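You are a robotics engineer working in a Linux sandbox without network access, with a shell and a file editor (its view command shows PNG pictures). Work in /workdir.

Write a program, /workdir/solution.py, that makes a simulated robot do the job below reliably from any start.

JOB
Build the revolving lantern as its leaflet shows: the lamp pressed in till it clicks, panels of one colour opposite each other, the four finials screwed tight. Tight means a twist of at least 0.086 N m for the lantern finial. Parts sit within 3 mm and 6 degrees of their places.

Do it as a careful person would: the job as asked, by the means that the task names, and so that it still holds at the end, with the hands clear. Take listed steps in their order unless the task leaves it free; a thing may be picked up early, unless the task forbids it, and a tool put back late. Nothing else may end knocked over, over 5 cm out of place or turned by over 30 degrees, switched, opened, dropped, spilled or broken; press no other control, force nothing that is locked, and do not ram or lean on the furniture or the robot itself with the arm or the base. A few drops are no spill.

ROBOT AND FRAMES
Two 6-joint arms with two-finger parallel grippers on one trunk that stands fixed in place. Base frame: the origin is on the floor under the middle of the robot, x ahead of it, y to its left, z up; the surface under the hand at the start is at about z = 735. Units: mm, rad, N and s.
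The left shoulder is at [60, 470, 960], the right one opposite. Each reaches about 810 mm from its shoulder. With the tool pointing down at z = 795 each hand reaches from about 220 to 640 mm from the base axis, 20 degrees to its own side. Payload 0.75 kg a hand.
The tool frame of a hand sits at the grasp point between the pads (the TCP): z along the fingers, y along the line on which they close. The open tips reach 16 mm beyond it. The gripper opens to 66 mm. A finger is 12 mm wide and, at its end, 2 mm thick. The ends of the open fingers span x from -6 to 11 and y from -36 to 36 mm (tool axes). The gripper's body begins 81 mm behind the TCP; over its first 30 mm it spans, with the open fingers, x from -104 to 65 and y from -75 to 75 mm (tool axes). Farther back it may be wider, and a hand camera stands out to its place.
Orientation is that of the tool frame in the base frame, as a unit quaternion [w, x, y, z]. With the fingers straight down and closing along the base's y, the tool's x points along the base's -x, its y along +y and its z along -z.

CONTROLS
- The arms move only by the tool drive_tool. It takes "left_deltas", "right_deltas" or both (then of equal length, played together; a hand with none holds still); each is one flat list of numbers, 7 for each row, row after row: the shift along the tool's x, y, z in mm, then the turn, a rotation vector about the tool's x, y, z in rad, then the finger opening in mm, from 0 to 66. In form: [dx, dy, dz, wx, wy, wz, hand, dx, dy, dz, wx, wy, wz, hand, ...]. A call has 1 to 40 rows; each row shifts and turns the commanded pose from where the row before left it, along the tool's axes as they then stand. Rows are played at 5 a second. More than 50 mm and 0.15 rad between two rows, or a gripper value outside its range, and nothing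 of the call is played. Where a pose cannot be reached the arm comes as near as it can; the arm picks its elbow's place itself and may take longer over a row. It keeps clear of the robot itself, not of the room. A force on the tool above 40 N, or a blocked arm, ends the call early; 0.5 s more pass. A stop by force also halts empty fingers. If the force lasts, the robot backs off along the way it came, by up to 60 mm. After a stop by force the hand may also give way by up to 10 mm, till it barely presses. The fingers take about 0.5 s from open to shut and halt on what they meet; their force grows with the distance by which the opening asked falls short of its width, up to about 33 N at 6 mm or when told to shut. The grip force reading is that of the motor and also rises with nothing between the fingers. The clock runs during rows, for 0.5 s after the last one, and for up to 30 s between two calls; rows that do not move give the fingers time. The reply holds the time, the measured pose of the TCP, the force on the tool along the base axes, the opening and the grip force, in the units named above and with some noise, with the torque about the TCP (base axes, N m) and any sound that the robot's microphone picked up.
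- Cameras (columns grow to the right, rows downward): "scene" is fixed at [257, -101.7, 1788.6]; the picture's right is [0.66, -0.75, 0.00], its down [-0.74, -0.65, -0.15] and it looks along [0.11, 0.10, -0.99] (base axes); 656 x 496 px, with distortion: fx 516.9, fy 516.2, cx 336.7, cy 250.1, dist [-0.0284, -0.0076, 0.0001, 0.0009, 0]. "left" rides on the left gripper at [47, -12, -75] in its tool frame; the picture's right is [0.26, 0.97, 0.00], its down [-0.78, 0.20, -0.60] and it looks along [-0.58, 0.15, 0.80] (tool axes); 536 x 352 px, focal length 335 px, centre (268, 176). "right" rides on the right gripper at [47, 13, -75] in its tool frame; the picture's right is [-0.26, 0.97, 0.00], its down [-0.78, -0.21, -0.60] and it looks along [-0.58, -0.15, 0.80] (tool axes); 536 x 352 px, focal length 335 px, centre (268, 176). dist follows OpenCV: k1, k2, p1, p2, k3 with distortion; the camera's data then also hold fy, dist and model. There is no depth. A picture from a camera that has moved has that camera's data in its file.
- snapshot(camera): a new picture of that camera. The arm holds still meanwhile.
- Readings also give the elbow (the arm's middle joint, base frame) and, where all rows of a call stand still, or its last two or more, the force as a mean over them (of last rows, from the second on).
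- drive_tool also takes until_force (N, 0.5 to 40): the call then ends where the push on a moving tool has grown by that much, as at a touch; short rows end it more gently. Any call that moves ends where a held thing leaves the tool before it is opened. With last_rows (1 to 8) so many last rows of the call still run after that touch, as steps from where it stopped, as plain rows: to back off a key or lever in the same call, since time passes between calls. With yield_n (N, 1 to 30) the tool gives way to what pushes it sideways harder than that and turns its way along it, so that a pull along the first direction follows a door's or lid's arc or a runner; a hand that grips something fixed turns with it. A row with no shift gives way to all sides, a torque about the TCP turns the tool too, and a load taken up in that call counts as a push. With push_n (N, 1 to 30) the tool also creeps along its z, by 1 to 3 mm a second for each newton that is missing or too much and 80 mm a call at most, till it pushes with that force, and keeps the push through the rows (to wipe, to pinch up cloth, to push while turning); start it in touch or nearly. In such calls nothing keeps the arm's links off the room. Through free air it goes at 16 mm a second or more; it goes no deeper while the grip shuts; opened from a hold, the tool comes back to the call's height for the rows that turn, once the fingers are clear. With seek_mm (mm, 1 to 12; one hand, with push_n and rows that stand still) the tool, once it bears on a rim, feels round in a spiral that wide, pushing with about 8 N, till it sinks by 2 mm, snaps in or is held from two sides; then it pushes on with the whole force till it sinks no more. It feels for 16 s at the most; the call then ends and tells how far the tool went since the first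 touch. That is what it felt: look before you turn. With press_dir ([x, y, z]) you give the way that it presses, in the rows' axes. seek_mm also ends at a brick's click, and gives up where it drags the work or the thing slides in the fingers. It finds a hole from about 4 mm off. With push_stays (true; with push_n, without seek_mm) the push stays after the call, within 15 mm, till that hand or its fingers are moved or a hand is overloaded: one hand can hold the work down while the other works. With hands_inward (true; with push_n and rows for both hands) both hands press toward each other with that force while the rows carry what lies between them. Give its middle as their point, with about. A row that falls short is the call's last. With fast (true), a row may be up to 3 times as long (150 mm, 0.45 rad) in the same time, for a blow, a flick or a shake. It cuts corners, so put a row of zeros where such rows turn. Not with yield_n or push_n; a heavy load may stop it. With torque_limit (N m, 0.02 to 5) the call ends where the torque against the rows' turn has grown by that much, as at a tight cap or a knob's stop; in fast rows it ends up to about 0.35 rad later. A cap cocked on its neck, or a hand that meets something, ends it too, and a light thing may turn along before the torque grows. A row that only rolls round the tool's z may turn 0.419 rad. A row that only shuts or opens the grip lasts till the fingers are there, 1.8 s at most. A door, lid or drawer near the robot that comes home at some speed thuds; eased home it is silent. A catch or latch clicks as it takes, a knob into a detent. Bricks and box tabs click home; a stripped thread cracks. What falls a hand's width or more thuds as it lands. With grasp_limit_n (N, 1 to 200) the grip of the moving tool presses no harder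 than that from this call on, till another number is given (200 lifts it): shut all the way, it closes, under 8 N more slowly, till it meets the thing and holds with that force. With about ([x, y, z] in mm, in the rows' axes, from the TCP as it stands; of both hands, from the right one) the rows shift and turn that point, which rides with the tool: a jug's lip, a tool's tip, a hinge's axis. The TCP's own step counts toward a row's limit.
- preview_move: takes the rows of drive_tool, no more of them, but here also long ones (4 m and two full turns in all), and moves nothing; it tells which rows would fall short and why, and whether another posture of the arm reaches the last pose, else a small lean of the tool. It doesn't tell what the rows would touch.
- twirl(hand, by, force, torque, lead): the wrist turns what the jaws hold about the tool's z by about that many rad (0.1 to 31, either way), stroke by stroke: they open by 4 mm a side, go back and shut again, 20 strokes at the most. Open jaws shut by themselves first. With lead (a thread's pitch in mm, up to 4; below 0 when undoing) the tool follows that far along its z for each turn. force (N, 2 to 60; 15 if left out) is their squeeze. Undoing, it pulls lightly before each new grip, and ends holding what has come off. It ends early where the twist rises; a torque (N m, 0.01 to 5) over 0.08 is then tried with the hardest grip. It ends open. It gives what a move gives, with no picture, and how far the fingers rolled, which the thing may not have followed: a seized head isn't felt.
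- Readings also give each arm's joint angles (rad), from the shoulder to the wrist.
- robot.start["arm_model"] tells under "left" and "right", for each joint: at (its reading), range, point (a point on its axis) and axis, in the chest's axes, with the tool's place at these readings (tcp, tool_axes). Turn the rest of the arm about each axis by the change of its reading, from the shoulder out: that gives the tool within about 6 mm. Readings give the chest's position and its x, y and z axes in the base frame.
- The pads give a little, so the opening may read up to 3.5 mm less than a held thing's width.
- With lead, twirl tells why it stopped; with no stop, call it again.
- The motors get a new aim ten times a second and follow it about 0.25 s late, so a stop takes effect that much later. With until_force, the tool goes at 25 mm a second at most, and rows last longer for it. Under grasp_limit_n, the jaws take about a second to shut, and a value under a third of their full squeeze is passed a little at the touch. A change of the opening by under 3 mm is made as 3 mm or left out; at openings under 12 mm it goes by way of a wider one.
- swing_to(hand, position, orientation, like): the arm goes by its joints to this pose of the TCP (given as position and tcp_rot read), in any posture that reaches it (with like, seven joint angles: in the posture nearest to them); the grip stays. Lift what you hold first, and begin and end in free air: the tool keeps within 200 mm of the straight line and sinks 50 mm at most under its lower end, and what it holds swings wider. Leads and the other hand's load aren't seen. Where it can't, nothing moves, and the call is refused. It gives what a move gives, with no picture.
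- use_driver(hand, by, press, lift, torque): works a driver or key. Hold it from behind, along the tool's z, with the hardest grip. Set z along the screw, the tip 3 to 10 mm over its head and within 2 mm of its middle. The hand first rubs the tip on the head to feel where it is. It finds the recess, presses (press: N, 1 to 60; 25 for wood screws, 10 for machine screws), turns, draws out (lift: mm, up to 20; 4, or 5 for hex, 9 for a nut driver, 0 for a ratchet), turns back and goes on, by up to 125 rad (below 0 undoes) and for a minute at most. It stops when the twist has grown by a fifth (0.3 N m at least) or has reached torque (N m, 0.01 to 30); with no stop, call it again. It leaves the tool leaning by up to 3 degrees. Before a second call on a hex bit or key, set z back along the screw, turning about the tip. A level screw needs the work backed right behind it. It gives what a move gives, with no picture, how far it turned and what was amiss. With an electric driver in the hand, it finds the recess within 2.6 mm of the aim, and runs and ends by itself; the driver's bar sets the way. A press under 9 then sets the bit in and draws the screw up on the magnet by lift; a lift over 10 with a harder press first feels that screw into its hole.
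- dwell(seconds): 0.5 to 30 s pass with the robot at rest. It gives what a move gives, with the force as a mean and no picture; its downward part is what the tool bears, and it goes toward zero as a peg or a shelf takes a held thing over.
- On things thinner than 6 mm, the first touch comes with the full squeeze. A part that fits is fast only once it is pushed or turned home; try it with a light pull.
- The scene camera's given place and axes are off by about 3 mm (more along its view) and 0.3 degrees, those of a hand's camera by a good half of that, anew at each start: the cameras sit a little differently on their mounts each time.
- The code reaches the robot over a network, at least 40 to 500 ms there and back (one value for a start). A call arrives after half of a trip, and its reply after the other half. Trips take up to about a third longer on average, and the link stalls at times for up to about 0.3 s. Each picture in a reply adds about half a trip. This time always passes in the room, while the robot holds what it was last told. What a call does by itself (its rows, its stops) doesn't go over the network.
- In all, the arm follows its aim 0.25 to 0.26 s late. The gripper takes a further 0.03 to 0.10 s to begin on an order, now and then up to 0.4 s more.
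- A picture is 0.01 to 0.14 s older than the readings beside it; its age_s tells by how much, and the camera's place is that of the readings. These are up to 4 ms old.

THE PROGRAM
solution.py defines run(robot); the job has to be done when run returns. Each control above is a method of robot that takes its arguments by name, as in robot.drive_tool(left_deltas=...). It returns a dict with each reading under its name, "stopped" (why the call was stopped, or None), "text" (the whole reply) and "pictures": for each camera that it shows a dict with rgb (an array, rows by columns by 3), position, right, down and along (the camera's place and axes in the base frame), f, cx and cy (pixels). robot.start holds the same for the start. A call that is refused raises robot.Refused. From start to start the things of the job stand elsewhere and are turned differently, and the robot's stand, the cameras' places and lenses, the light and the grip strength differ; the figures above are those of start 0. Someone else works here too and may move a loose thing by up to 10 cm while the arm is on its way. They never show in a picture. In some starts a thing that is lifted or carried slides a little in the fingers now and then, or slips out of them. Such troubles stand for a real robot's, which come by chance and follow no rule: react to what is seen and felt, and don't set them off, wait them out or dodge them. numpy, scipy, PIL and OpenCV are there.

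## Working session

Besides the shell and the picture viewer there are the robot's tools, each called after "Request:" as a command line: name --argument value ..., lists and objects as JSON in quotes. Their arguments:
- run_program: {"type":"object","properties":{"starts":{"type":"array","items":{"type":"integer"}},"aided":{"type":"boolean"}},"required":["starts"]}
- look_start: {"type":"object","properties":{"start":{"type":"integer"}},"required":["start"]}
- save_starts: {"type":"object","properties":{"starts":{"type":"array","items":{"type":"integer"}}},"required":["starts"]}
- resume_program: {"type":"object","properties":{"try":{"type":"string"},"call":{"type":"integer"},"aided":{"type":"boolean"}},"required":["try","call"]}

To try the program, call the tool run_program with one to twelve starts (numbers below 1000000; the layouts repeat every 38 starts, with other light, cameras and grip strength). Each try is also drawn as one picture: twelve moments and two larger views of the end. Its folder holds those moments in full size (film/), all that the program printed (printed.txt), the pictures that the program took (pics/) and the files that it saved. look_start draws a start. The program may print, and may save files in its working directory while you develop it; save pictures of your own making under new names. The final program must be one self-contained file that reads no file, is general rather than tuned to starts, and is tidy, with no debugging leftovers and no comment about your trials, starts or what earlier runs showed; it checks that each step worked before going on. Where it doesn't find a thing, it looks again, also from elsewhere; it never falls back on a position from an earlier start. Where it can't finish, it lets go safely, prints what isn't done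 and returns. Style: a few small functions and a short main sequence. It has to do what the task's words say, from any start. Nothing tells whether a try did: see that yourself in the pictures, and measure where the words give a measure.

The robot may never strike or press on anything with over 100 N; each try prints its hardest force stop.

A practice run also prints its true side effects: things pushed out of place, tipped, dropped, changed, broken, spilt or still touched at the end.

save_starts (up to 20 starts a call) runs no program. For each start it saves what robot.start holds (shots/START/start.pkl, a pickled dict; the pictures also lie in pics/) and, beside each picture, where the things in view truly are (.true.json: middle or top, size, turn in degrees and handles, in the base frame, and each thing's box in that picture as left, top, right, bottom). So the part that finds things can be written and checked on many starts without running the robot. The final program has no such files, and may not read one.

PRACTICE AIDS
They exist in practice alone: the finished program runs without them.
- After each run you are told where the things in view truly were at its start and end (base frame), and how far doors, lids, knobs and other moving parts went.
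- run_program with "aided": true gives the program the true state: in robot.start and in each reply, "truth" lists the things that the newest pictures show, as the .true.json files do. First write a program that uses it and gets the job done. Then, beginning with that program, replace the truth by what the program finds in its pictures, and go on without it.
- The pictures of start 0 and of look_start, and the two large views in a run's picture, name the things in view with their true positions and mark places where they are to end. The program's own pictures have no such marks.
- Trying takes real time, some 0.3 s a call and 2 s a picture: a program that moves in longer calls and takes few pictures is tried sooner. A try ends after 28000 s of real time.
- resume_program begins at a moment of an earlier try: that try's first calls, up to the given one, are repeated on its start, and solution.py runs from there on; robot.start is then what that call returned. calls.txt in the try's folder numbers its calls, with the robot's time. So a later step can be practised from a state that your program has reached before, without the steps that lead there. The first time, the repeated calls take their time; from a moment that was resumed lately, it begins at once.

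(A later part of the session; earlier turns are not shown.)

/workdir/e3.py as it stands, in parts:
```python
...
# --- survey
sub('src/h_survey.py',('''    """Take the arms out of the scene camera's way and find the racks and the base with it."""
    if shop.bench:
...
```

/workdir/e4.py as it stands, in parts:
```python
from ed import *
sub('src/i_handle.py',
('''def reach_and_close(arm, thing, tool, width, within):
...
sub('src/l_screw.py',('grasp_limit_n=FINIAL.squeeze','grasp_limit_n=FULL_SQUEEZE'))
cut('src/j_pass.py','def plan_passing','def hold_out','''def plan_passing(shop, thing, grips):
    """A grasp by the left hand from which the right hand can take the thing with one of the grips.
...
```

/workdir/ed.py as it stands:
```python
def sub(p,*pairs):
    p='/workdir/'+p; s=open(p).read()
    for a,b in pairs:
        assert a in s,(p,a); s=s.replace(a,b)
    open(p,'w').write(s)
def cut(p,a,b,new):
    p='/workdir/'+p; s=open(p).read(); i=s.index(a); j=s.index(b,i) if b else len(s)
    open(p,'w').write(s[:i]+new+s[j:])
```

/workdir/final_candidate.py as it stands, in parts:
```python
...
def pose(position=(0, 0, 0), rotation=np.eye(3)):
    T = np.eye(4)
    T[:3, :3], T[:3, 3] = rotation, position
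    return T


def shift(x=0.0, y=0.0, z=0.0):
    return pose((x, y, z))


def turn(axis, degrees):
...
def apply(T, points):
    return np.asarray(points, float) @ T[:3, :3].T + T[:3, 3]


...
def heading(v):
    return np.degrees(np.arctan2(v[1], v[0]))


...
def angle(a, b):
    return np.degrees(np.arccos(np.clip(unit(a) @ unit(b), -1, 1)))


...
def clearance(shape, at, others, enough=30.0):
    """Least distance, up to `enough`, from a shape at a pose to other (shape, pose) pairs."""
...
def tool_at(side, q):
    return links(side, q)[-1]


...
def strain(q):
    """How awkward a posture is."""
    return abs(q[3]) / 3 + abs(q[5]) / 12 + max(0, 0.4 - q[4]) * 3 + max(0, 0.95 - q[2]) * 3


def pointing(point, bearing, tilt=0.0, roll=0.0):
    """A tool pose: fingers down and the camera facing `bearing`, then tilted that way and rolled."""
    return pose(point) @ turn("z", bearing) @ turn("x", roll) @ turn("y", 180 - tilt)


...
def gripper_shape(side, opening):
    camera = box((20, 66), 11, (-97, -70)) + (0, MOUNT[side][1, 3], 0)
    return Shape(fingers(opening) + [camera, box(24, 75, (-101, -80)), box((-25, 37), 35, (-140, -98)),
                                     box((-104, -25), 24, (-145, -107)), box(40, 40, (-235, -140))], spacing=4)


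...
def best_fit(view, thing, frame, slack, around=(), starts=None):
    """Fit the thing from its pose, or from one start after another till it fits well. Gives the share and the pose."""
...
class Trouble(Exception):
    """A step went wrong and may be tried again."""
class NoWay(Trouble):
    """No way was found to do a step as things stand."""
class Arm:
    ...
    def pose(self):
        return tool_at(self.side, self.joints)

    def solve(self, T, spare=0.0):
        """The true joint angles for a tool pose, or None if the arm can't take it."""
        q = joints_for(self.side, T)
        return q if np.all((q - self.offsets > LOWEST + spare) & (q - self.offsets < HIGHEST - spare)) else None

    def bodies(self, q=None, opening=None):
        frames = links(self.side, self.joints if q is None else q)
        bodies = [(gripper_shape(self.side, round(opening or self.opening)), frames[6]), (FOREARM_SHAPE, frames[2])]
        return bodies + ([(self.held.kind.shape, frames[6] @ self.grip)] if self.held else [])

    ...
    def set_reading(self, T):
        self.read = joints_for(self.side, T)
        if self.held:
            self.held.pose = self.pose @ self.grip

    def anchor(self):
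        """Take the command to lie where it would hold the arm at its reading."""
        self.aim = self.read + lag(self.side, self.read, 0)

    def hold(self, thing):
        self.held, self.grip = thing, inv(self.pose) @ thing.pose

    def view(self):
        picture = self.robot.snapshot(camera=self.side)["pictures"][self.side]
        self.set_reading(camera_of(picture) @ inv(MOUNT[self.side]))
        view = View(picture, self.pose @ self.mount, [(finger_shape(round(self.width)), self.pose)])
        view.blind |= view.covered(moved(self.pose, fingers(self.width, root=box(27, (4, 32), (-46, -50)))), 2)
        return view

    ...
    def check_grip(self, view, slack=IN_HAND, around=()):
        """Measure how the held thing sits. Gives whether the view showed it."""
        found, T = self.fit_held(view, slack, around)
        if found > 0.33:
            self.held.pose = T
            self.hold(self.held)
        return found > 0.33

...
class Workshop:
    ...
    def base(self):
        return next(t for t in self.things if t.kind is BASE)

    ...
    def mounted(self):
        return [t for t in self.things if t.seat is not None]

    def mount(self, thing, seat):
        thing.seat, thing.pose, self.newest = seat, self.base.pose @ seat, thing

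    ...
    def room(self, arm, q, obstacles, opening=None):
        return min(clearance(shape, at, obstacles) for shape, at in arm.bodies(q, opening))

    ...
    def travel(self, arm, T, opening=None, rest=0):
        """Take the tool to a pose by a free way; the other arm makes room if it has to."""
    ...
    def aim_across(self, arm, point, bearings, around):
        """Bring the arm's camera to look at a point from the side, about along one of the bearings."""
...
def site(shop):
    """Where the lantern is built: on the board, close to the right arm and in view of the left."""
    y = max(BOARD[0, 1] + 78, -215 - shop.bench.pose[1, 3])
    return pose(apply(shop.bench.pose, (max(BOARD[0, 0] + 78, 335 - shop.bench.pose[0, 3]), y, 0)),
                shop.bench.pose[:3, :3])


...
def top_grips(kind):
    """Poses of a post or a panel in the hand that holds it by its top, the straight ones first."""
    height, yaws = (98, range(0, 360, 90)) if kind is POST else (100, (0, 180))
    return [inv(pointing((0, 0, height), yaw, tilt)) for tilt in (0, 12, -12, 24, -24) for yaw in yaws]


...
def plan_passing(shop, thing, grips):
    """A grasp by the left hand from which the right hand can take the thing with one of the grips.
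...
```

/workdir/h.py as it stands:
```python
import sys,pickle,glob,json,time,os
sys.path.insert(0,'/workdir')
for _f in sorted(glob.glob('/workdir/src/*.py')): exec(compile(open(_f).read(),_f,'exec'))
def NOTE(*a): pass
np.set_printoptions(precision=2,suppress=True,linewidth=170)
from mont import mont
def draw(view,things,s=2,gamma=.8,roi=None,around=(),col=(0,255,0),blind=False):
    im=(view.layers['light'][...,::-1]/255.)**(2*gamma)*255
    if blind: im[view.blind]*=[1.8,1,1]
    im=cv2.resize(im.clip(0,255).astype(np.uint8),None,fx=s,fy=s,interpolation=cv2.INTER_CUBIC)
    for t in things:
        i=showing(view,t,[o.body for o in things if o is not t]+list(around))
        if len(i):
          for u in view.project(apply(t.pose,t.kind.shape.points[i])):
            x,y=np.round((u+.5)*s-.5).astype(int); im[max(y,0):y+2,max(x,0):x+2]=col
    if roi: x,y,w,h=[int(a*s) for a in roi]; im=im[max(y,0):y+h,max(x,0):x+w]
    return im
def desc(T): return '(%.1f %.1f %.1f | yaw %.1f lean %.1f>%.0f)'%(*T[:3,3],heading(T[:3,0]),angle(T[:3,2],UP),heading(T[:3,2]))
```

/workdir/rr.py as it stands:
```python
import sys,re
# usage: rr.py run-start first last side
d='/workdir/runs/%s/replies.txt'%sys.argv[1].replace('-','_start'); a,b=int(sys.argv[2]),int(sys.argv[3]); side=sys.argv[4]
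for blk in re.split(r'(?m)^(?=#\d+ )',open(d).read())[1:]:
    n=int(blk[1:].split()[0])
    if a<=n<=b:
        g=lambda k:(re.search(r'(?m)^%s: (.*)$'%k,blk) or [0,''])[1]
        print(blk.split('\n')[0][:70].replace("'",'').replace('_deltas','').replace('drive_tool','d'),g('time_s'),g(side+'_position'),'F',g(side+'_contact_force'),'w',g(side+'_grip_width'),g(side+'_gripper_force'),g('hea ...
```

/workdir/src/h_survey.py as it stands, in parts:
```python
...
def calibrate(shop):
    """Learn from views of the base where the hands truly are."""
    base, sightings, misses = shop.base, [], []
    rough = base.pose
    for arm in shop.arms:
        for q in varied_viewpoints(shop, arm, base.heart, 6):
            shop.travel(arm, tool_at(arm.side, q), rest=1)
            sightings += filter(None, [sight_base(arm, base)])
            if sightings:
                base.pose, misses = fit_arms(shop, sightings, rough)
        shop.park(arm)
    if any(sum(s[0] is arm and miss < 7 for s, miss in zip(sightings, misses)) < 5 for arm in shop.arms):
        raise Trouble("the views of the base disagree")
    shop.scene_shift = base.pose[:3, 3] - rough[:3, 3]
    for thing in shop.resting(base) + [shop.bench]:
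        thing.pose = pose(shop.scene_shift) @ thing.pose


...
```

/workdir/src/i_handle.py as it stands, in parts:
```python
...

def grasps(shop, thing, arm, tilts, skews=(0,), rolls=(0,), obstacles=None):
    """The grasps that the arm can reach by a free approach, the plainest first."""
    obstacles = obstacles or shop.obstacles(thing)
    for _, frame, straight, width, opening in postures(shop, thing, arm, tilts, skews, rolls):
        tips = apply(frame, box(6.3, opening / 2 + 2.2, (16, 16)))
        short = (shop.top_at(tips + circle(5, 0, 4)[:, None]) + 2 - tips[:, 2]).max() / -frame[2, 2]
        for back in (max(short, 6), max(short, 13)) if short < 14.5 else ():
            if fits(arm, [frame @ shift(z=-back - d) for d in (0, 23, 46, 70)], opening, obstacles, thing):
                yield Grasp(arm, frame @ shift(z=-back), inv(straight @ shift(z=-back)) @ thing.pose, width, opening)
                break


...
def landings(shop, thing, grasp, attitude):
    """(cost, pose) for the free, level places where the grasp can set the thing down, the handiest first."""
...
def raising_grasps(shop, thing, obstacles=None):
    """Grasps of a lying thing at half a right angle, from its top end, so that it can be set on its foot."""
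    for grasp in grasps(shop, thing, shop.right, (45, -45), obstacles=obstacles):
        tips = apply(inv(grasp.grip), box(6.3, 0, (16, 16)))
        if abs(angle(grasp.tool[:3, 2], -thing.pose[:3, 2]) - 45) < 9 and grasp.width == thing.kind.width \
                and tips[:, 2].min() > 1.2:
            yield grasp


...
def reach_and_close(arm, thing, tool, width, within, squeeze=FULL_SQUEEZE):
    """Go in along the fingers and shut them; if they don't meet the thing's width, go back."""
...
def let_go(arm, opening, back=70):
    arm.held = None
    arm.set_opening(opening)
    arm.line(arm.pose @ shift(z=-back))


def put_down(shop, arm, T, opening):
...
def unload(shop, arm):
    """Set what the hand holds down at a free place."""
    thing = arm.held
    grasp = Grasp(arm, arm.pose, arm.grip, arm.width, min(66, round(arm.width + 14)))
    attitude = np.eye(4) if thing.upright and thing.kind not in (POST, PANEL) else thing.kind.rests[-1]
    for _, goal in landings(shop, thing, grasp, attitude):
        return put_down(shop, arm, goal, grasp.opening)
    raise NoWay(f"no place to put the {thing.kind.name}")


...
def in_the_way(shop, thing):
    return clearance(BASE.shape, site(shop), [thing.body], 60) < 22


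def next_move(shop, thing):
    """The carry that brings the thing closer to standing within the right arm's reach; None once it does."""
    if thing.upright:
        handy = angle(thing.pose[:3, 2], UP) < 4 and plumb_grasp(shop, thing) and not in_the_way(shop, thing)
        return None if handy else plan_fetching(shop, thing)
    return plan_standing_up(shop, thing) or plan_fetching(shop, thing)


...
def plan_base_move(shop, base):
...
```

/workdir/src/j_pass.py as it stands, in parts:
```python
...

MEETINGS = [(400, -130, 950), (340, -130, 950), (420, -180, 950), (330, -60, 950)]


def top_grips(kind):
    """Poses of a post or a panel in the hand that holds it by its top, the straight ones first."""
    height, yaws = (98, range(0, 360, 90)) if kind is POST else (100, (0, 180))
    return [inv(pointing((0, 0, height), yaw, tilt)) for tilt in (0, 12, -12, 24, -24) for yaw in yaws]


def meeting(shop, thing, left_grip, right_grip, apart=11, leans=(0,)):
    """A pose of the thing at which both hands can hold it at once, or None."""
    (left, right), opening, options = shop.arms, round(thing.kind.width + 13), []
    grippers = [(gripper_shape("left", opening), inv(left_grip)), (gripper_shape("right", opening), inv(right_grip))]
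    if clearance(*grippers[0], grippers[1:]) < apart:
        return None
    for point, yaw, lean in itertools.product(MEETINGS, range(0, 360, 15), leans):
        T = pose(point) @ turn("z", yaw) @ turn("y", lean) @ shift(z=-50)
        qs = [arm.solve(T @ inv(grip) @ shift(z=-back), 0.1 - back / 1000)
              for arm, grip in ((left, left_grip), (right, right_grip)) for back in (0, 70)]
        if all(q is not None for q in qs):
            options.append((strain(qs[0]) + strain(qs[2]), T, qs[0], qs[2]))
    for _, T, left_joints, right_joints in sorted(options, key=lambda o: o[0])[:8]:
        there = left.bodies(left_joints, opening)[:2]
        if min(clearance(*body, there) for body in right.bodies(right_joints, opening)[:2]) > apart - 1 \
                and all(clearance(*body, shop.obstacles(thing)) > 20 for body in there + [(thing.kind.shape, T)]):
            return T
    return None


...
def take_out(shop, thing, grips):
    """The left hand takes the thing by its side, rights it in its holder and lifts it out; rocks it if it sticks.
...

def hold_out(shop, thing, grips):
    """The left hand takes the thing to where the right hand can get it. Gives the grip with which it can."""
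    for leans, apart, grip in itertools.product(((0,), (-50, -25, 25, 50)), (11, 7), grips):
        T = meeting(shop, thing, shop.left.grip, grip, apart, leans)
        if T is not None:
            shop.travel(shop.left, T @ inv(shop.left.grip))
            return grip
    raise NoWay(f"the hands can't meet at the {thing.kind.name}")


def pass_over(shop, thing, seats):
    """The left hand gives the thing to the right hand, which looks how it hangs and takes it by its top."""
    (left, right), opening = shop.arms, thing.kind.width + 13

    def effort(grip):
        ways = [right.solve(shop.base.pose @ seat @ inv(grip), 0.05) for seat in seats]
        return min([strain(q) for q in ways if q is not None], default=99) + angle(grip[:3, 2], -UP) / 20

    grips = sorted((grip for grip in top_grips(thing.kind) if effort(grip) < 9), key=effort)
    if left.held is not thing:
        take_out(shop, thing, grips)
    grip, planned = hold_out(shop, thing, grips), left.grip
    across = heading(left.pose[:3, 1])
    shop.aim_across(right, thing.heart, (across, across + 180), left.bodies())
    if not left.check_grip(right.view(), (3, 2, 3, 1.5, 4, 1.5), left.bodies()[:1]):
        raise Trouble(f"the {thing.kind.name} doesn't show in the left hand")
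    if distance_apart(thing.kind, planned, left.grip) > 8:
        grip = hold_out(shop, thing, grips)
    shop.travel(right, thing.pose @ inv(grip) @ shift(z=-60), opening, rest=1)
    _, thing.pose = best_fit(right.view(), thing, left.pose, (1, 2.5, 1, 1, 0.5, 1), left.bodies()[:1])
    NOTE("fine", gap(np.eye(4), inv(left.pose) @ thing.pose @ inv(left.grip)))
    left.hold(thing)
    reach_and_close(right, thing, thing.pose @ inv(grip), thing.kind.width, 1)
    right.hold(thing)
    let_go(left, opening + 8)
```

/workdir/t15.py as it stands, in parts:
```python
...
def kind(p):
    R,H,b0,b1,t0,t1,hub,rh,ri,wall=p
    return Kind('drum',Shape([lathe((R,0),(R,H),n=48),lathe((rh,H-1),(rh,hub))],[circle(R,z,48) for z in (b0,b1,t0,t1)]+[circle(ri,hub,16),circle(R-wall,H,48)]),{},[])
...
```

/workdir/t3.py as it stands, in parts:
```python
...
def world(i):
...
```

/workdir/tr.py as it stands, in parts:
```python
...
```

```bash
cd /workdir && python - <<'E'
from ed import *
sub('src/i_handle.py',
('''def grasps(shop, thing, arm, tilts, skews=(0,), rolls=(0,), obstacles=None):
    """The grasps that the arm can reach by a free approach, the plainest first."""''',
'''def grasps(shop, thing, arm, tilts, skews=(0,), rolls=(0,), obstacles=None, backs=(6, 13)):
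    """The grasps that the arm can reach by a free approach, the plainest first.

    The TCP stays back from the pinched point by the first of `backs` that fits, or by what keeps the tips off the top.
    """'''),
('''        for back in (max(short, 6), max(short, 13)) if short < 14.5 else ():''',
'''        for back in np.maximum(short, backs) if short < 14.5 else ():'''),
('''    for grasp in grasps(shop, thing, shop.right, (45, -45), obstacles=obstacles):
        tips''','''    backs = (12,) if thing.kind is FINIAL else (6, 13)
    for grasp in grasps(shop, thing, shop.right, (45, -45), obstacles=obstacles, backs=backs):
        tips'''))
E
cat > t18.py <<'E'
"""lay-out planning with noisy landings"""
from t3 import *
import multiprocessing as mp
def noisy(T,kind,rng):
    c=apply(T,kind.heart); up=T[2,2]>.9
    d=rng.normal(size=2)*(1.5 if up else 5)
    N=pose(c+np.r_[d,rng.uniform(-1.3,1.5)])@turn('z',rng.normal()*(2 if up else 10))@turn('x',rng.normal()*.6)@turn('y',rng.normal()*.6)@pose(-c)
    return N@T
def handy2(shop,t,rng):
    o=t.kind.name[0]; t0=time.time()
    try:
        for n in range(6):
            m=next_move(shop,t)
            if m is None: break
            o+=' %s%d'%(m[0].arm.side[0].upper(),angle(m[0].tool[:3,2],-UP)+.5)+('w%d'%m[0].width if m[0].width!=t.kind.width else ''); t.pose=noisy(m[1],t.kind,rng)
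        else: o+=' LOOP'
    except Trouble as e: o+=' FAIL'
    return o+(' %ds'%(time.time()-t0) if time.time()-t0>8 else '')
def one(i):
    cv2.setNumThreads(1); rng=np.random.default_rng(i+SEED)
    shop=world(i); out=[]; t0=time.time(); base=shop.things[8]
    loose=sorted(shop.things[9:],key=lambda t:(t.kind is not LAMP,np.linalg.norm(t.heart-SHOULDER['right'])))
    for t in loose: t.pose=shift(z=rng.uniform(-1.3,1.5))@t.pose
    first=[t for t in loose if in_the_way(shop,t)]
    out+=[handy2(shop,t,rng) for t in first]
    try: g,base.pose=plan_base_move(shop,base); out.append('B%d'%angle(g.tool[:3,2],-UP))
    except Trouble: out.append('BASE FAIL')
    out+=[handy2(shop,t,rng) for t in loose if t not in first]
    late=[t for t,o in zip([t for t in loose if t not in first],out[len(first)+1:]) if 'FAIL' in o or 'LOOP' in o]
    shop.things=shop.things[8:]; out+=['LATE '+handy2(shop,t,rng) for t in late]
    return '%d %s'%(i,'|'.join(out))
SEED=int(os.environ.get('SEED',0))
if __name__=='__main__':
    for r in mp.Pool(2).imap(one,list(map(int,sys.argv[1:])) or range(38)): print(r,flush=True)
E
export OMP_NUM_THREADS=1 OPENBLAS_NUM_THREADS=1; time timeout 550 python t18.py
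```

```text
0 d R0|f R0 R45|B0|l R53w9 R45|r|f R19 R45 10s|f R45 R45
1 d R0|f R45|r R0|B30|l R24 R45|f R0 R45|f R15 R45|f R45 R45 R0
2 l R0 R45|f R0 R45|f R45|r R0|B30|f R12 R45|f R0 R15 R45 10s|d
3 f R45|d R0|B0|l R45|f R15 R45 10s|f R15 R15 R45|r|f R19 R45
4 l R45|r R0|f R45|B30|f R0 R45|f R15 R45|d R15|f R15 R45
5 l R45|d R0|f R45|B15|f R15 R45 10s|f R12 R45|f|r
6 f R0 R45|B0|l R53 R45|r|f R0 R45|f R45|f R45 R15 R12 R45 9s|d L0
7 l R45|B15|f R45|d|f R15 R0 R45|r|f R15 R45|f R30 R45
8 f R45|r R0|B30|l FAIL 13s|f R15 R45|d|f R19 R45|f L15 R45|LATE l L0 R45
9 l R0 R45|d R0|B0|f R0 R19 R15 R15 R15 R45 LOOP 39s|f R15 R45|r|f R15 R45 11s|f R19 R45|LATE f
10 f R15 R45 10s|f R15 R45|d R0|B15|l L0 R45|f R0 R45|f R0 R45|r
11 f R45|f R0 R45|B15|l L24w3 R0 R45|d|f R0 R45|r|f R30 R45
12 f R45|f R0 R45|d R0|B15|l L0 R45|f R45|f R0 R45|r
13 d R0|f R15 R45|f R15 R45|B45|l R19 R45|f R0 R45|r R15|f FAIL 26s|LATE f L0 R45
14 l R0 R45|f R45|d R0|B0|f R0 R45|f R30 R45 67s|r|f R45
15 d R0|f R0 R45|r R0|B15|l R15 R45|f R12 R19 R45 R0 10s|f R0 R0 R45|f R45
16 f R15 R45|f R0 R45|d R0|B30|l L15 R0 R45|f R0 R45|f R0 R45|r
17 f R45|B30|l R45|f R0 R0 R45|f R15 R45|r|d R60|f R30 R45
18 f R45|B15|l L15 R0 R45|f R0 R45|d|r|f R0 R45|f R12 R45
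19 d R0|f R0 R45|f R0 R15 R45|B45|l L15 R45|f R0 R45|f R45|r R30
20 f R45|f R0 R45|r R0|B15|l L0 R45|d|f R15 R45|f R30 R15 R15 R45 22s
21 l R45|B0|f R45|f R0 R45|f R0 R45|r|f R50 R45 11s|d R60
22 f R45|d R0|f R0 R45|B15|l L12 R45|f R0 R45|r R15|f FAIL|LATE f L45 R45
23 r R0|f R0 R45|f R0 R45|B0|l R15 R45|d|f R0 R45 R0|f R0 R0 R15 R45 R0 9s
24 l R0 R45|d R0|f R45|B0|f R45|r|f R21 R45 16s|f R52 R45
25 l R0 R45|f R45|f R0 R45|B30|f R0 R45|f R0 R12 R0 R45|d|r
26 f R0 R45|f R0 R45|d R0|r R0|B15|l L32w3 R45|f R0 R45|f FAIL 34s|LATE f R46 R45
27 l R0 R45|f R0 R45|f R0 R45|f R45|B30|r|f R30 R45|d L0
28 f R45|f R15 R45 9s|d R0|B0|l R53 R45|r|f R0 R45|f R15 R45
29 d R0|f R45|f R45|B0|l R46 R45|f R0 R45|f R15 R45|r
30 f R0 R0 R45|d R0|f R0 R0 R45|f R15 R0 R15 R45 12s|B30|l R45|f R15 R45|r
31 l R45|f R0 R45|f R45|d R0|B0|r|f R0 R45|f R45
32 l R45|f R0 R45|r R0|B30|d|f R15 R45|f R30 R45|f R30 R45
33 f R45|f R15 R45 8s|d R0|f R0 R45|B0|l R0 R45|r|f R30 R45
34 f R45|d R0|f R0 R45|f R0 R45|B0|l L15w18 R0 R45|f R15 R45|r
35 f R15 R45 9s|f R15 R45 9s|B0|l R52w9 R45|f R0 R45|d|f R0 R45|r
36 d R0|B0|l R0 R45|f R15 R45 11s|r|f R15 R0 R45|f R12 R0 R45|f R45 R45
37 d R0|f R0 R45|f R15 R45|B0|l L15 R45|f R0 R45|f R0 R45|r
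real	4m27.497s
user	8m47.634s
sys	0m0.212s
```

```bash
cd /workdir && for s in 51 50 32 57; do echo == $s; grep -E "NOTE grip|TROUBLE|STEP|> pick|NOTE lift|FAILED" runs/032_start$s/log.txt | cut -c1-190 | tail -12; done
```

```text
== 51
[480 865s] NOTE grip panel 0.84 [-0.75  0.37 -0.75 -0.39  0.26  0.24] [0.7 0.2 0.8] [-10.6, -4.4, -2.1]
[494 884s] NOTE grip panel 0.97 [-2.62 -0.7   1.41  0.03 -0.56  0.37] [ 3.1 -1.  -1.4] [6.9, 5.5, 0.7]
[497 886s] NOTE grip panel 0.95 [ 1.15 -0.72 -0.08  0.13 -0.29  0.15] [-0.9 -0.8  0.1] [5.4, 3.3, 0.0]
[502 890s] NOTE grip panel 0.92 [ 0.22 -0.58 -0.08  0.05 -0.05  0.48] [-0.2 -0.6  0.1] [5.8, 5.6, 1.2]
[507 894s] NOTE grip panel 0.9 [ 1.33 -0.61  0.41  0.19 -0.29  0.33] [-1.1 -0.7 -0.4] [-0.4, 0.7, 3.0]
[512 901s] === STEP 11 slide in a panel cpu 144
[512 901s] > pick  panel[586. 210. 796.] G(left [587.6 227.4 806.2] tilt75 w3) 10
[519 914s] NOTE lift [-0.31 -0.59 32.11] [9.5, -1.7, -4.8] 2.3 11.2 [0.9, 0.1, -2.9]
[523 922s] NOTE grip panel 0.94 [ 6.87  0.57 -0.11 -0.23  2.95 -0.57] [ 1.7  1.8 -7.5] [-0.9, -11.8, -2.4]
[523 922s] NOTE TROUBLE the hands can't meet at the panel [-0.9, -11.8, -2.4]
[525 926s] NOTE TROUBLE the hands can't meet at the panel [-8.4, -6.0, -4.0]
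[527 930s] FAILED slide in a panel
== 50
[562 1176s] NOTE grip panel 0.94 [-5.42 -1.65 -3.71 -0.06 -0.46 -0.21] [-2.8  5.1 -3.8] [2.9, 4.0, 1.0]
[575 1202s] NOTE grip panel 0.81 [-1.5  -0.13  3.35  0.18 -0.03  0.31] [ 0.8 -0.3 -3.6] [-6.5, -5.7, -2.2]
[578 1206s] NOTE grip panel 0.85 [-1.01 -0.05  0.06  0.27  0.23 -0.02] [ 0.8 -0.3 -0.3] [7.7, 7.4, 1.8]
[581 1209s] NOTE grip panel 0.83 [-1.09 -0.08  0.36  0.27  0.11  0.09] [ 0.9 -0.3 -0.6] [8.5, 7.7, 1.8]
[586 1215s] NOTE grip panel 0.86 [-0.69  0.05  0.16  0.13  0.41  0.12] [ 0.3 -0.1 -0.3] [7.5, 7.1, 0.8]
[591 1224s] === STEP 12 slide in a panel cpu 125
[591 1224s] > pick  panel[569. 153. 796.] G(left [568.3 170.9 806.4] tilt68 w3) 10
[598 1240s] NOTE lift [ 1.58 -0.41 31.79] [7.3, -1.4, -4.8] 2.2 10.8 [-0.7, -0.4, -3.2]
[604 1262s] NOTE grip panel 0.9 [-7.44 -1.63  1.56  0.1   0.61 -0.84] [ 0.3  2.  -7.3] [1.0, -0.7, 2.4]
[604 1262s] NOTE TROUBLE the hands can't meet at the panel [1.0, -0.7, 2.4]
[606 1264s] NOTE TROUBLE the hands can't meet at the panel [-0.8, 1.1, -3.9]
[608 1268s] FAILED slide in a panel
== 32
[469 848s] NOTE grip panel 0.85 [ 2.16  1.46 -3.9   0.27 -0.08 -0.  ] [0.2 3.1 3.4] [-8.8, -5.4, -3.1]
[480 867s] NOTE grip panel 0.88 [ 1.74 -0.37 -2.39  0.23 -0.1   0.32] [-1.7 -0.5  2.4] [7.7, 7.4, 1.3]
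[483 870s] NOTE grip panel 0.87 [ 0.04 -0.41  0.06  0.16  0.18  0.47] [-0.2 -0.5 -0.1] [0.9, 1.3, 2.6]
[488 875s] NOTE grip panel 0.84 [ 0.16 -0.31 -0.23  0.14 -0.1   0.2 ] [-0.1 -0.4  0.2] [7.5, 6.1, 0.9]
[492 878s] NOTE grip panel 0.85 [ 0.1  -0.41  0.05 -0.13  0.27  0.66] [-0.3 -0.3 -0. ] [-0.7, -1.0, 2.5]
[497 887s] === STEP 12 slide in a panel cpu 95
[497 887s] > pick  panel[607. 177. 796.] G(left [606.9 194.8 807.2] tilt68 w3) 10
[504 902s] NOTE lift [-0.3   0.48 33.78] [11.2, -2.3, -4.9] 2.4 8.8 [-0.2, 0.6, -3.0]
[510 922s] NOTE grip panel 0.94 [-8.79 -0.69  2.34  0.39 -2.69 -1.33] [-1.1  1.4 -9.8] [-0.2, 1.1, 2.2]
[510 922s] NOTE TROUBLE the hands can't meet at the panel [-0.2, 1.1, 2.2]
[512 925s] NOTE TROUBLE the hands can't meet at the panel [1.4, 0.9, -2.3]
[514 929s] FAILED slide in a panel
== 57
[965 1816s] NOTE lift [-1.89 -0.33 32.25] [4.5, -0.1, -4.8] 15.1 28.2 [-0.8, -0.5, -2.5]
[970 1830s] NOTE grip post 0.78 [-0.71  1.11 -4.11 -0.49  0.64  0.04] [1.1 4.1 0.9] [-10.7, -5.5, -2.2]
[982 1855s] NOTE grip post 0.73 [ 2.29 -0.4   0.2   0.06 -0.51 -0.24] [-1.9 -0.3 -0.2] [-0.5, 0.7, 2.6]
[985 1858s] NOTE grip post 0.73 [ 1.33  0.33 -0.86 -0.62  0.39 -0.08] [-1.6  0.9  0.9] [1.1, 1.0, 2.9]
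[990 1862s] NOTE grip post 0.69 [ 0.31  0.17  0.29  0.09 -0.46 -0.1 ] [ 0.1  0.1 -0.3] [1.0, 1.6, 1.8]
[995 1868s] === STEP 7 set in a post cpu 374
[995 1868s] > pick  post[392. 228. 817.] G(left [392.1 233.6 814.9] tilt68 w16) 200.0
[1002 1883s] NOTE lift [ 0.51 -0.33 31.5 ] [4.3, -1.5, -5.1] 14.8 27.6 [0.9, -0.5, -3.2]
[1007 1898s] NOTE grip post 0.78 [-9.94  0.02 -3.81  0.59  4.18 -0.67] [ 3.9  6.3 -7.4] [-10.3, -5.9, -3.0]
[1007 1898s] NOTE TROUBLE the hands can't meet at the post [-10.3, -5.9, -3.0]
[1011 1904s] NOTE TROUBLE the hands can't meet at the post [8.3, 5.7, 8.0]
[1013 1910s] FAILED set in a post
```

```bash
cd /workdir && cat > t19.py <<'E'
"""which top grips allow a meeting after a slide"""
from t3 import *
import multiprocessing as mp
def grips_all(kind):
    if kind is POST: return [((z,t,y),inv(pointing((0,0,z),y,t))) for z in (98,104,109) for t in (0,12,-12,24,-24,36,-36) for y in range(0,360,90)]
    return [((x,z,t,y),inv(pointing((x,0,z),y,t))) for x in (0,12,-12,24,-24) for z in (100,105) for t in (0,12,-12,24,-24,36,-36) for y in (0,180)]
def one(i):
    cv2.setNumThreads(1)
    shop=world(i); base=shop.things[8]; base.pose=site(shop); base.seat=np.eye(4); out=[]
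    shop.things=shop.things[3::-1]+shop.things[4:9]
    for n,t in enumerate(shop.things[:8]):
        if t.kind is POST: seats=[turn('z',90*n)@shift(50,50,31)@turn('z',180)]
        else: seats=[turn('z',90*n)@shift(0,50,31)]; seats.append(seats[0]@turn('z',180))
        def effort(grip):
            ways = [shop.right.solve(shop.base.pose @ seat @ inv(grip), 0.05) for seat in seats]
            return min([strain(q) for q in ways if q is not None], default=99) + angle(grip[:3, 2], -UP) / 20
        grips = sorted((grip for grip in top_grips(t.kind) if effort(grip) < 9), key=effort)
        g=plan_passing(shop,t,grips)
        ok=[(k,G) for k,G in grips_all(t.kind) if effort(G)<9]
        o=round(t.kind.width+13); L=inv(g.grip)
        res=[(clearance(gripper_shape('left',o),L,[(gripper_shape('right',o),inv(G))],60),k) for k,G in ok]
        res2=[(clearance(gripper_shape('left',o),shift(z=20)@L,[(gripper_shape('right',o),inv(G))],60),k) for k,G in ok]
        out.append('%s L%s t%d up%s: '%(t.kind.name,L[:3,3].round(),angle(g.tool[:3,2],-UP),g.tool[2,0]>0)+' '.join('%s:%d/%d'%(k,a,b) for (a,k),(b,_) in sorted(zip(res,res2),key=lambda r:-r[1][0])[:5])+' || plain '+' '.join('%s:%d/%d'%(k,a,b) for (a,k),(b,_) in zip(res,res2) if k[-2]==0 and k[0] in(0,98) and k[-3] in (98,100)))
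        shop.mount(t,seats[0])
    return '\n'.join(out)
if __name__=='__main__':
    for r in mp.Pool(2).imap(one,list(map(int,sys.argv[1:])) or range(38)): print(r,flush=True)
E
export OMP_NUM_THREADS=1 OPENBLAS_NUM_THREADS=1; time python t19.py 13 19 | tr -d "'" | sed 's/, /,/g'
```

```text
post L[-6. -0. 50.] t68 upTrue: (109,-12,180):9/6 (109,0,180):17/5 (109,0,0):17/5 (109,-36,0):19/5 (109,36,180):19/5 || plain (98,0,0):12/0 (98,0,90):6/1 (98,0,180):12/0 (98,0,270):6/1
post L[-6. -0. 50.] t68 upTrue: (109,-12,180):9/6 (109,0,180):17/5 (109,0,0):17/5 (109,-36,0):19/5 (109,36,180):19/5 || plain (98,0,0):12/0 (98,0,90):6/1 (98,0,180):12/0 (98,0,270):6/1
post L[-6. -0. 50.] t68 upTrue: (109,-12,180):9/6 (109,0,180):17/5 (109,0,0):17/5 (109,-36,0):19/5 (109,36,180):19/5 || plain (98,0,0):12/0 (98,0,90):6/1 (98,0,180):12/0 (98,0,270):6/1
post L[-6.  0. 50.] t75 upFalse: (109,-36,0):24/8 (109,36,180):24/8 (109,24,180):22/8 (109,-24,0):22/8 (109,12,180):20/7 || plain (98,0,0):13/0 (98,0,90):6/3 (98,0,180):13/0 (98,0,270):6/3
panel L[18. -0. 62.] t68 upTrue: (-24,105,0,0):26/18 (-24,105,12,0):26/17 (-24,105,-12,180):26/17 (-24,105,-36,180):30/16 (-24,105,36,0):30/16 || plain (0,100,0,0):10/0 (0,100,0,180):10/-2
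panel L[18.  0. 62.] t68 upTrue: (-24,105,0,0):26/18 (-24,105,12,0):26/17 (-24,105,-12,180):26/17 (-24,105,-36,180):30/16 (-24,105,36,0):30/16 || plain (0,100,0,0):10/0 (0,100,0,180):10/-2
panel L[43.  0. 84.] t45 upTrue: (-24,105,24,0):38/34 (-24,105,-36,180):33/33 (-24,105,36,0):33/33 (-24,100,24,0):39/33 (-24,100,-36,180):32/31 || plain (0,100,0,0):6/-12 (0,100,0,180):-9/-9
panel L[39. -0. 79.] t52 upFalse: (-24,105,-12,180):38/29 (-24,100,-12,180):38/29 (-24,105,-24,180):33/29 (-24,105,-36,180):32/29 (-24,105,36,0):32/29 || plain (0,100,0,0):-18/-11 (0,100,0,180):11/9
post L[-6.  0. 50.] t68 upTrue: (109,-12,180):9/6 (109,0,180):17/5 (109,0,0):17/5 (109,-36,0):19/5 (109,36,180):19/5 || plain (98,0,0):12/0 (98,0,90):6/1 (98,0,180):12/0 (98,0,270):6/1
post L[-6.  0. 50.] t68 upTrue: (109,-12,180):9/6 (109,0,180):17/5 (109,0,0):17/5 (109,-36,0):19/5 (109,36,180):19/5 || plain (98,0,0):12/0 (98,0,90):6/1 (98,0,180):12/0 (98,0,270):6/1
post L[-6.  0. 50.] t68 upTrue: (109,-12,180):9/6 (109,0,180):17/5 (109,0,0):17/5 (109,-36,0):19/5 (109,36,180):19/5 || plain (98,0,0):12/0 (98,0,90):6/1 (98,0,180):12/0 (98,0,270):6/1
post L[-6.  0. 50.] t75 upFalse: (109,-36,0):24/8 (109,36,180):24/8 (109,24,180):22/8 (109,-24,0):22/8 (109,12,180):20/7 || plain (98,0,0):13/0 (98,0,90):6/3 (98,0,180):13/0 (98,0,270):6/3
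panel L[18.  0. 62.] t68 upTrue: (-24,105,0,0):26/18 (-24,105,12,0):26/17 (-24,105,-12,180):26/17 (-24,105,-36,180):30/16 (-24,105,36,0):30/16 || plain (0,100,0,0):10/0 (0,100,0,180):10/-2
panel L[18. -0. 62.] t68 upTrue: (-24,105,0,0):26/18 (-24,105,12,0):26/17 (-24,105,-12,180):26/17 (-24,105,-36,180):30/16 (-24,105,36,0):30/16 || plain (0,100,0,0):10/0 (0,100,0,180):10/-2
panel L[18.  0. 62.] t68 upTrue: (-24,105,0,0):26/18 (-24,105,12,0):26/17 (-24,105,-12,180):26/17 (-24,105,-36,180):30/16 (-24,105,36,0):30/16 || plain (0,100,0,0):10/0 (0,100,0,180):10/-2
panel L[38.  0. 79.] t45 upTrue: (-24,105,24,0):33/31 (-24,105,36,0):32/30 (-24,105,-36,180):32/30 (-24,100,24,0):33/29 (-24,100,-36,180):30/29 || plain (0,100,0,0):3/-7 (0,100,0,180):-9/-8
real	0m3.434s
user	0m5.669s
sys	0m0.098s
```

```bash
cd /workdir && python - <<'E'
from ed import *
cut('src/j_pass.py','def top_grips','def meeting','''def top_grips(shop, kind, seats, places):
    """Poses of a post or a panel in a right hand that holds it by its top and can set it in a seat, the best first."""
    gripper, options = gripper_shape("right", round(kind.width + 13)), []
    for (x, z), yaw, tilt in itertools.product(places, range(0, 360, 90 if kind is POST else 180), (0, 12, -12, 24, -24)):
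        tools = [shop.base.pose @ seat @ pointing((x, 0, z), yaw, tilt) for seat in seats]
        strains = [strain(q) for q in (shop.right.solve(tool, 0.05) for tool in tools) if q is not None]
        if strains and clearance(gripper, tools[0], [t.body for t in shop.mounted()], 5) > 3:
            options.append((min(strains) + (abs(tilt) + abs(x) + 3 * z) / 20, inv(pointing((x, 0, z), yaw, tilt))))
    return [grip for _, grip in sorted(options, key=lambda o: o[0])]


''')
sub('src/j_pass.py',
('''(330, -60, 950)]
''','''(330, -60, 950)]
TOP_PLACES = {POST: [(0, 98), (0, 104), (0, 109)], PANEL: [(x, z) for z in (100, 105) for x in (0, 12, -12, 24, -24)]}
'''))
cut('src/j_pass.py','def hold_out',None,'''def hold_out(shop, thing, grips):
    """The left hand takes the thing to where the right hand can get it with one of the grips."""
    for apart, leans, grip in itertools.product((9, 4), ((0,), (-50, -25, 25, 50)), grips):
        T = meeting(shop, thing, shop.left.grip, grip, apart, leans)
        if T is not None:
            return shop.travel(shop.left, T @ inv(shop.left.grip))
    raise NoWay(f"the hands can't meet at the {thing.kind.name}")


def free_grip(shop, thing, grips, opening):
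    """The best of the grips that the right hand can get, as the left hand holds the thing now."""
    there = shop.left.bodies(opening=opening)[:2]
    for apart, grip in itertools.product((6, 3), grips):
        way = [shop.right.solve(thing.pose @ inv(grip) @ shift(z=-back), 0.02) for back in (0, 60)]
        if all(q is not None and shop.room(shop.right, q, there, opening) > apart for q in way):
            return grip
    raise Trouble(f"the {thing.kind.name} has moved in the left hand")


def pass_over(shop, thing, seats):
    """The left hand gives the thing to the right hand, which looks how it hangs and takes it by its top.

    The grips high up and off the middle are kept for a thing that has slid in the left hand.
    """
    (left, right), opening, places = shop.arms, thing.kind.width + 13, TOP_PLACES[thing.kind]
    if left.held is not thing:
        take_out(shop, thing, top_grips(shop, thing.kind, seats, places[:1]))
    grips = top_grips(shop, thing.kind, seats, places)
    hold_out(shop, thing, grips)
    across = heading(left.pose[:3, 1])
    shop.aim_across(right, thing.heart, (across, across + 180), left.bodies())
    if not left.check_grip(right.view(), (3, 2, 3, 1.5, 4, 1.5), left.bodies()[:1]):
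        raise Trouble(f"the {thing.kind.name} doesn't show in the left hand")
    grip = free_grip(shop, thing, grips, opening)
    NOTE("top grip", inv(grip)[:3, 3], round(angle(grip[:3, 2], -UP)))
    shop.travel(right, thing.pose @ inv(grip) @ shift(z=-60), opening, rest=1)
    _, thing.pose = best_fit(right.view(), thing, left.pose, (1, 2.5, 1, 1, 0.5, 1), left.bodies()[:1])
    NOTE("fine", gap(np.eye(4), inv(left.pose) @ thing.pose @ inv(left.grip)))
    left.hold(thing)
    reach_and_close(right, thing, thing.pose @ inv(grip), thing.kind.width, 1)
    right.hold(thing)
    let_go(left, opening + 8)
''')
sub('src/h_survey.py',
('''            shop.travel(arm, tool_at(arm.side, q), rest=1)
''','''            q = np.clip(q, LOWEST + arm.offsets + 0.03, HIGHEST + arm.offsets - 0.03)
            shop.travel(arm, tool_at(arm.side, q), rest=1)
'''))
sub('src/i_handle.py',
('''    attitude = np.eye(4) if thing.upright and thing.kind not in (POST, PANEL) else thing.kind.rests[-1]
    for _, goal in landings(shop, thing, grasp, attitude):
        return put_down(shop, arm, goal, grasp.opening)
''','''    laid = thing.kind.rests[-1] if thing.kind in (POST, PANEL) else turn("y", 90)
    stands = thing.upright and thing.kind not in (POST, PANEL)
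    for attitude in (np.eye(4), laid) if stands else (laid, np.eye(4)):
        for _, goal in landings(shop, thing, grasp, attitude):
            return put_down(shop, arm, goal, grasp.opening)
'''))
E
cat > t13.py <<'E'
"""offline handover with slides: runs the real pass_over with stubs"""
from t3 import *
import h, multiprocessing as mp
def place(arm,T):
    arm.set_reading(T); arm.anchor()
def one(i):
    cv2.setNumThreads(1); rng=np.random.default_rng(i+int(os.environ.get('SEED',0)))
    shop=world(i); base=shop.things[8]; base.pose=site(shop); base.seat=np.eye(4); out=[]; t0=time.time()
    drum=next(t for t in shop.things if t.kind is DRUM); shop.things=shop.things[3::-1]+shop.things[4:9]+[drum]; shop.mount(drum,shift(z=39))
    for a in shop.arms:
        place(a,PARKED[a.side]); a.follow=(lambda a: lambda path,**k: a.set_reading(tool_at(a.side,path[-1])))(a); a.view=lambda: None
    st={}
    def take(shop,t,grips):
        g=plan_passing(shop,t,grips); shop.travel(shop.left,g.tool@shift(z=-70),g.opening)
        place(shop.left,g.tool); shop.left.held=t; shop.left.grip=g.grip; shop.left.opening=3; place(shop.left,shift(z=32)@g.tool)
        d,sw=rng.uniform(0,SL),rng.uniform(-SW,SW)*(1 if t.kind is PANEL else .4)
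        st['true']=shift(z=8)@turn('y',sw)@shift(z=-8)@g.grip@shift(z=-d); st['o']='%s d%d s%d'%(t.kind.name[:2],d,sw)
    def check(*a):
        shop.left.grip=st['true']; shop.left.held.pose=shop.left.pose@shop.left.grip; return True
    h.take_out=take; shop.left.check_grip=check; h.best_fit=lambda v,t,*a:(1,t.pose); h.reach_and_close=lambda arm,t,T,*a:place(arm,T); h.let_go=lambda arm,o:setattr(arm,'held',None)
    for n,t in enumerate(shop.things[:8]):
        t1=time.time()
        if t.kind is POST: seats=[turn('z',90*n)@shift(50,50,31)@turn('z',180)]
        else: seats=[turn('z',90*n)@shift(0,50,31)]; seats.append(seats[0]@turn('z',180))
        o=''
        for k in range(3):
            try:
                pass_over(shop,t,seats); G=inv(shop.right.grip); o+=' x%d z%d t%d'%(round(G[0,3]),round(G[2,3]),round(angle(G[:3,2],-UP))); break
            except Trouble as e: o+=' (%s)'%str(e)[4:22]
        else: o+=' FAIL'
        if time.time()-t1>6: o+=' %ds'%(time.time()-t1)
        shop.left.held=shop.right.held=None; shop.mount(t,seats[0]); place(shop.right,PARKED['right'])
        out.append(st['o']+o)
    return '%d %s'%(i,'|'.join(out if V else [o for o in out if '(' in o or o.endswith('s')]))
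V=int(os.environ.get('V',0)); SL=float(os.environ.get('SL',22)); SW=float(os.environ.get('SW',25))
if __name__=='__main__':
    for r in mp.Pool(2).imap(one,list(map(int,sys.argv[1:])) or range(38)): print(r,flush=True)
E
export OMP_NUM_THREADS=1 OPENBLAS_NUM_THREADS=1; V=1 SL=0 SW=0 python t13.py 13 19 3 4; V=1 python t13.py 13 19 12 32 1 2;  grep -nE "TROUBLE|stopped" runs/032_start32/log.txt | cut -c1-260
```

```text
13 po d0 s0 x0 z98 t0|po d0 s0 x0 z98 t0|po d0 s0 x0 z98 t0|po d0 s0 x0 z98 t0|pa d0 s0 x0 z100 t0|pa d0 s0 x0 z100 t0|pa d0 s0 x0 z100 t0|pa d0 s0 x0 z100 t12
19 po d0 s0 x0 z98 t0|po d0 s0 x0 z98 t0|po d0 s0 x0 z98 t0|po d0 s0 x0 z98 t0|pa d0 s0 x0 z100 t0|pa d0 s0 x0 z100 t0|pa d0 s0 x0 z100 t0|pa d0 s0 x-12 z100 t0
3 po d0 s0 x0 z98 t0|po d0 s0 x0 z98 t0|po d0 s0 x0 z98 t0|po d0 s0 x0 z98 t0|pa d0 s0 x0 z100 t0|pa d0 s0 x0 z100 t0|pa d0 s0 x0 z100 t0|pa d0 s0 x0 z100 t0
4 po d0 s0 x0 z98 t0|po d0 s0 x0 z98 t0|po d0 s0 x0 z98 t0|po d0 s0 x0 z98 t0|pa d0 s0 x0 z100 t0|pa d0 s0 x0 z100 t0|pa d0 s0 x0 z100 t0|pa d0 s0 x0 z100 t12
13 po d19 s7 x0 z109 t12|po d17 s-4 x0 z104 t12|po d1 s8 x0 z104 t12|po d13 s-9 x0 z109 t12|pa d20 s24 x-12 z100 t24|pa d6 s15 x-12 z100 t12|pa d1 s-3 x0 z100 t0|pa d17 s-4 x0 z100 t12
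19 po d9 s8 x0 z109 t12|po d6 s-8 x0 z98 t0|po d6 s4 x0 z104 t0|po d17 s0 x0 z104 t0|pa d6 s20 x-24 z100 t0|pa d20 s-3 x-24 z100 t0|pa d9 s5 x-12 z100 t0|pa d15 s6 x-12 z100 t12
12 po d5 s8 x0 z104 t12|po d4 s-6 x0 z98 t0|po d7 s-5 x0 z98 t0|po d14 s-7 x0 z109 t12|pa d19 s17 x-12 z105 t12|pa d0 s2 x0 z100 t0|pa d2 s-12 x0 z100 t0|pa d9 s-2 x0 z100 t0
32 po d3 s1 x0 z98 t0|po d8 s-3 x0 z98 t0|po d15 s9 x0 z109 t12|po d21 s3 x0 z109 t0|pa d18 s-2 x-12 z100 t0|pa d6 s2 x0 z100 t0|pa d13 s20 x-12 z100 t24|pa d8 s2 x0 z100 t12
1 po d11 s9 x0 z109 t12|po d3 s8 x0 z104 t12|po d6 s-1 x0 z98 t0|po d18 s-1 x0 z109 t0|pa d12 s-23 x-12 z100 t0|pa d16 s1 x-12 z100 t0|pa d7 s14 x-12 z100 t12|pa d6 s-2 x0 z100 t0
2 po d5 s-4 x0 z98 t0|po d17 s-8 x0 z104 t0|po d13 s4 x0 z109 t0|po d4 s-8 x0 z98 t12|pa d6 s7 x-24 z100 t0|pa d12 s-17 x-12 z100 t0|pa d9 s8 x-24 z100 t0|pa d9 s6 x-12 z100 t0
144:[125 254s] NOTE TROUBLE the finial isn't where it was [4.0, 9.0, -2.2]
157:[133 268s]   >> drive_tool {'stopped': 'stopped in row 6 (right hand): the force on the tool passed its limit at 48 N (the readings are from after the stop); the commanded pose is now the measured one'}
158:[135 270s] ! pick the right arm was stopped: stopped in row 6 (right hand): the force on the tool passed its limit at 48 N (the readings are from after the stop); the commanded pose is now the measured one
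159:[135 270s] NOTE TROUBLE the right arm was stopped: stopped in row 6 (right hand): the force on the tool passed its limit at 48 N (the readings are from after the stop); the commanded pose is now the measured one [-4.7, -7.6, 0.6]
463:[510 922s] NOTE TROUBLE the hands can't meet at the panel [-0.2, 1.1, 2.2]
466:[512 925s] NOTE TROUBLE the hands can't meet at the panel [1.4, 0.9, -2.3]
```

```bash
cd /workdir && export OMP_NUM_THREADS=1 OPENBLAS_NUM_THREADS=1; sed -n 132,185p runs/032_start32/log.txt | grep -v search | cut -c1-170; python rr.py 032-32 126 136 right; (time timeout 560 python t13.py) 2>&1 | grep -E " .|real"
```

```text
[123 250s]   fit v123 finial 0.27 (325.3 -24.8 735.0 | yaw 0.5 lean 0.5>176) d[ 4.2 -0.3 -0. ]
[123 250s]   fit v123 finial 0.46 (324.2 -15.6 743.7 | yaw -102.9 lean 88.9>-102) d[-0.3  0.1 -0.1]
[123 250s]   fit v123 finial 0.32 (321.8 -19.3 750.8 | yaw 85.5 lean 127.8>-94) d[-0.3 -0.4 -0.5]
[123 250s] > next_move  finial[322. -24. 744.]
[123 250s] < next_move (G(right [319.3 -23.7 758. ] tilt12 w18), (397.8 -356.4 744.2 | yaw 15.0 lean 90.0>15)) cpu0
[123 250s] > pick  finial[322. -24. 744.] G(right [319.3 -23.7 758. ] tilt12 w18)
[125 254s]   fit v125 finial 0.00 (324.2 -15.6 743.7 | yaw -102.9 lean 88.9>-102) d[0. 0. 0.]
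[125 254s] ! pick the finial isn't where it was
[125 254s] NOTE TROUBLE the finial isn't where it was [4.0, 9.0, -2.2]
[127 258s]   fit v127 lantern 0.91 (412.0 -198.7 743.8 | yaw -0.5 lean 0.1>-175) d[-0.6 -0.4  0. ]
[129 262s]   fit v129 finial 0.38 (344.5 -9.6 749.8 | yaw -3.1 lean 7.1>-101) d[0.1 1.8 5.7]
[129 262s]   fit v129 finial 0.36 (358.3 -5.4 747.5 | yaw -60.1 lean 90.0>-150) d[ 1.9  1.  -5.5]
[129 262s]   fit v129 finial 0.68 (349.4 -1.7 761.8 | yaw 55.7 lean 116.3>-123) d[0.3 0.6 3. ]
[129 262s] > next_move  finial[345.  -8. 758.]
[129 262s] < next_move (G(right [345.   -8.5 770.8] tilt0 w18), (374.3 -460.3 744.2 | yaw 45.0 lean 90.0>45)) cpu0
[129 262s] > pick  finial[345.  -8. 758.] G(right [345.   -8.5 770.8] tilt0 w18)
[131 265s]   fit v131 finial 0.51 (344.6 -0.2 762.3 | yaw 55.7 lean 115.3>-123) d[-4.8  1.4  0.7]
[133 268s]   >> drive_tool {'stopped': 'stopped in row 6 (right hand): the force on the tool passed its limit at 48 N (the readings are from after the stop); the commande
[135 270s] ! pick the right arm was stopped: stopped in row 6 (right hand): the force on the tool passed its limit at 48 N (the readings are from after the stop); the com
[135 270s] NOTE TROUBLE the right arm was stopped: stopped in row 6 (right hand): the force on the tool passed its limit at 48 N (the readings are from after the stop); t
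[137 273s]   fit v137 lantern 0.90 (412.0 -198.7 743.9 | yaw -0.5 lean 0.1>178) d[-0.  -0.1  0.1]
[139 278s]   fit v139 finial 0.79 (345.3 -13.6 742.7 | yaw 0.0 lean 1.7>-55) d[ 0.1  0.2 -1.3]
[139 278s]   fit v139 finial 0.44 (304.3 -13.4 744.1 | yaw 173.7 lean 90.1>-15) d[-3.1 -1.5  0.1]
[139 278s]   fit v139 finial 0.40 (316.5 -3.0 752.0 | yaw 69.2 lean 127.2>-111) d[-0.5  0.   0.8]
[139 278s] > next_move  finial[345. -14. 752.]
[139 278s] < next_move None cpu0
[141 282s]   fit v141 drum 0.35 (621.4 -256.5 743.9 | yaw 0.2 lean 1.7>-46) d[-6.6 -1.7 -0.1]
[152 302s]   fit v152 drum 0.79 (349.0 -18.1 740.8 | yaw 3.2 lean 0.9>-90) d[-0.5  1.9 -3.2]
[152 302s] > next_move  drum[349. -19. 789.]
[152 302s] < next_move None cpu0
[154 305s]   fit v154 finial 0.35 (454.2 7.9 743.1 | yaw -0.8 lean 0.6>-86) d[-0.   0.6 -0.9]
[154 305s]   fit v154 finial 0.81 (448.0 0.7 752.9 | yaw 56.3 lean 89.8>56) d[ 0.1  0.1 -0.1]
[154 305s]   fit v154 finial 0.60 (453.7 1.9 759.9 | yaw -96.1 lean 128.4>84) d[ 0.7  0.4 -0.5]
#126 d {right: 10} 257.7 [382.7, -220.9, 1057.4] F [1.2, 0.5, -2.6] w 66.1 0.1  
#127 snapshot {camera: right}   F  w    
#128 d {right: 11} 261.6 [331.5, -27.3, 818.9] F [-5.3, -13.7, 23.5] w 65.8 0.1  
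#129 snapshot {camera: right}   F  w    
#130 d {right: 7} 264.9 [345.3, -7.8, 829.1] F [5.2, 10.0, -1.8] w 30.4 0.1  
#131 snapshot {camera: right}   F  w    
#132 d {right: 2} 266.4 [349.6, -1.4, 821.2] F [0.0, -1.8, 30.2] w 30.8 0.8  
#133 d {right: 7} 268.2 [353.4, 5.3, 825.0] F [-1.4, 0.5, 4.9] w 30.8 0.1  
#134 d {right: 2} 269.3 [353.5, 5.3, 825.2] F [0.5, -0.4, 3.7] w 30.8 0.1  
#135 d {right: 1} 270.2 [344.5, -9.4, 824.1] F [-4.7, -7.6, 0.6] w 30.4 0.0  
#136 d {right: 10} 273.0 [382.7, -218.3, 1057.3] F [4.1, 4.5, -0.6] w 65.5 0.0  
29 pa d13 s-15 (panel has moved in) x0 z100 t24
35 po d20 s8 (post has moved in ) (hands can't meet a) (hands can't meet a) FAIL
real	2m10.783s
```

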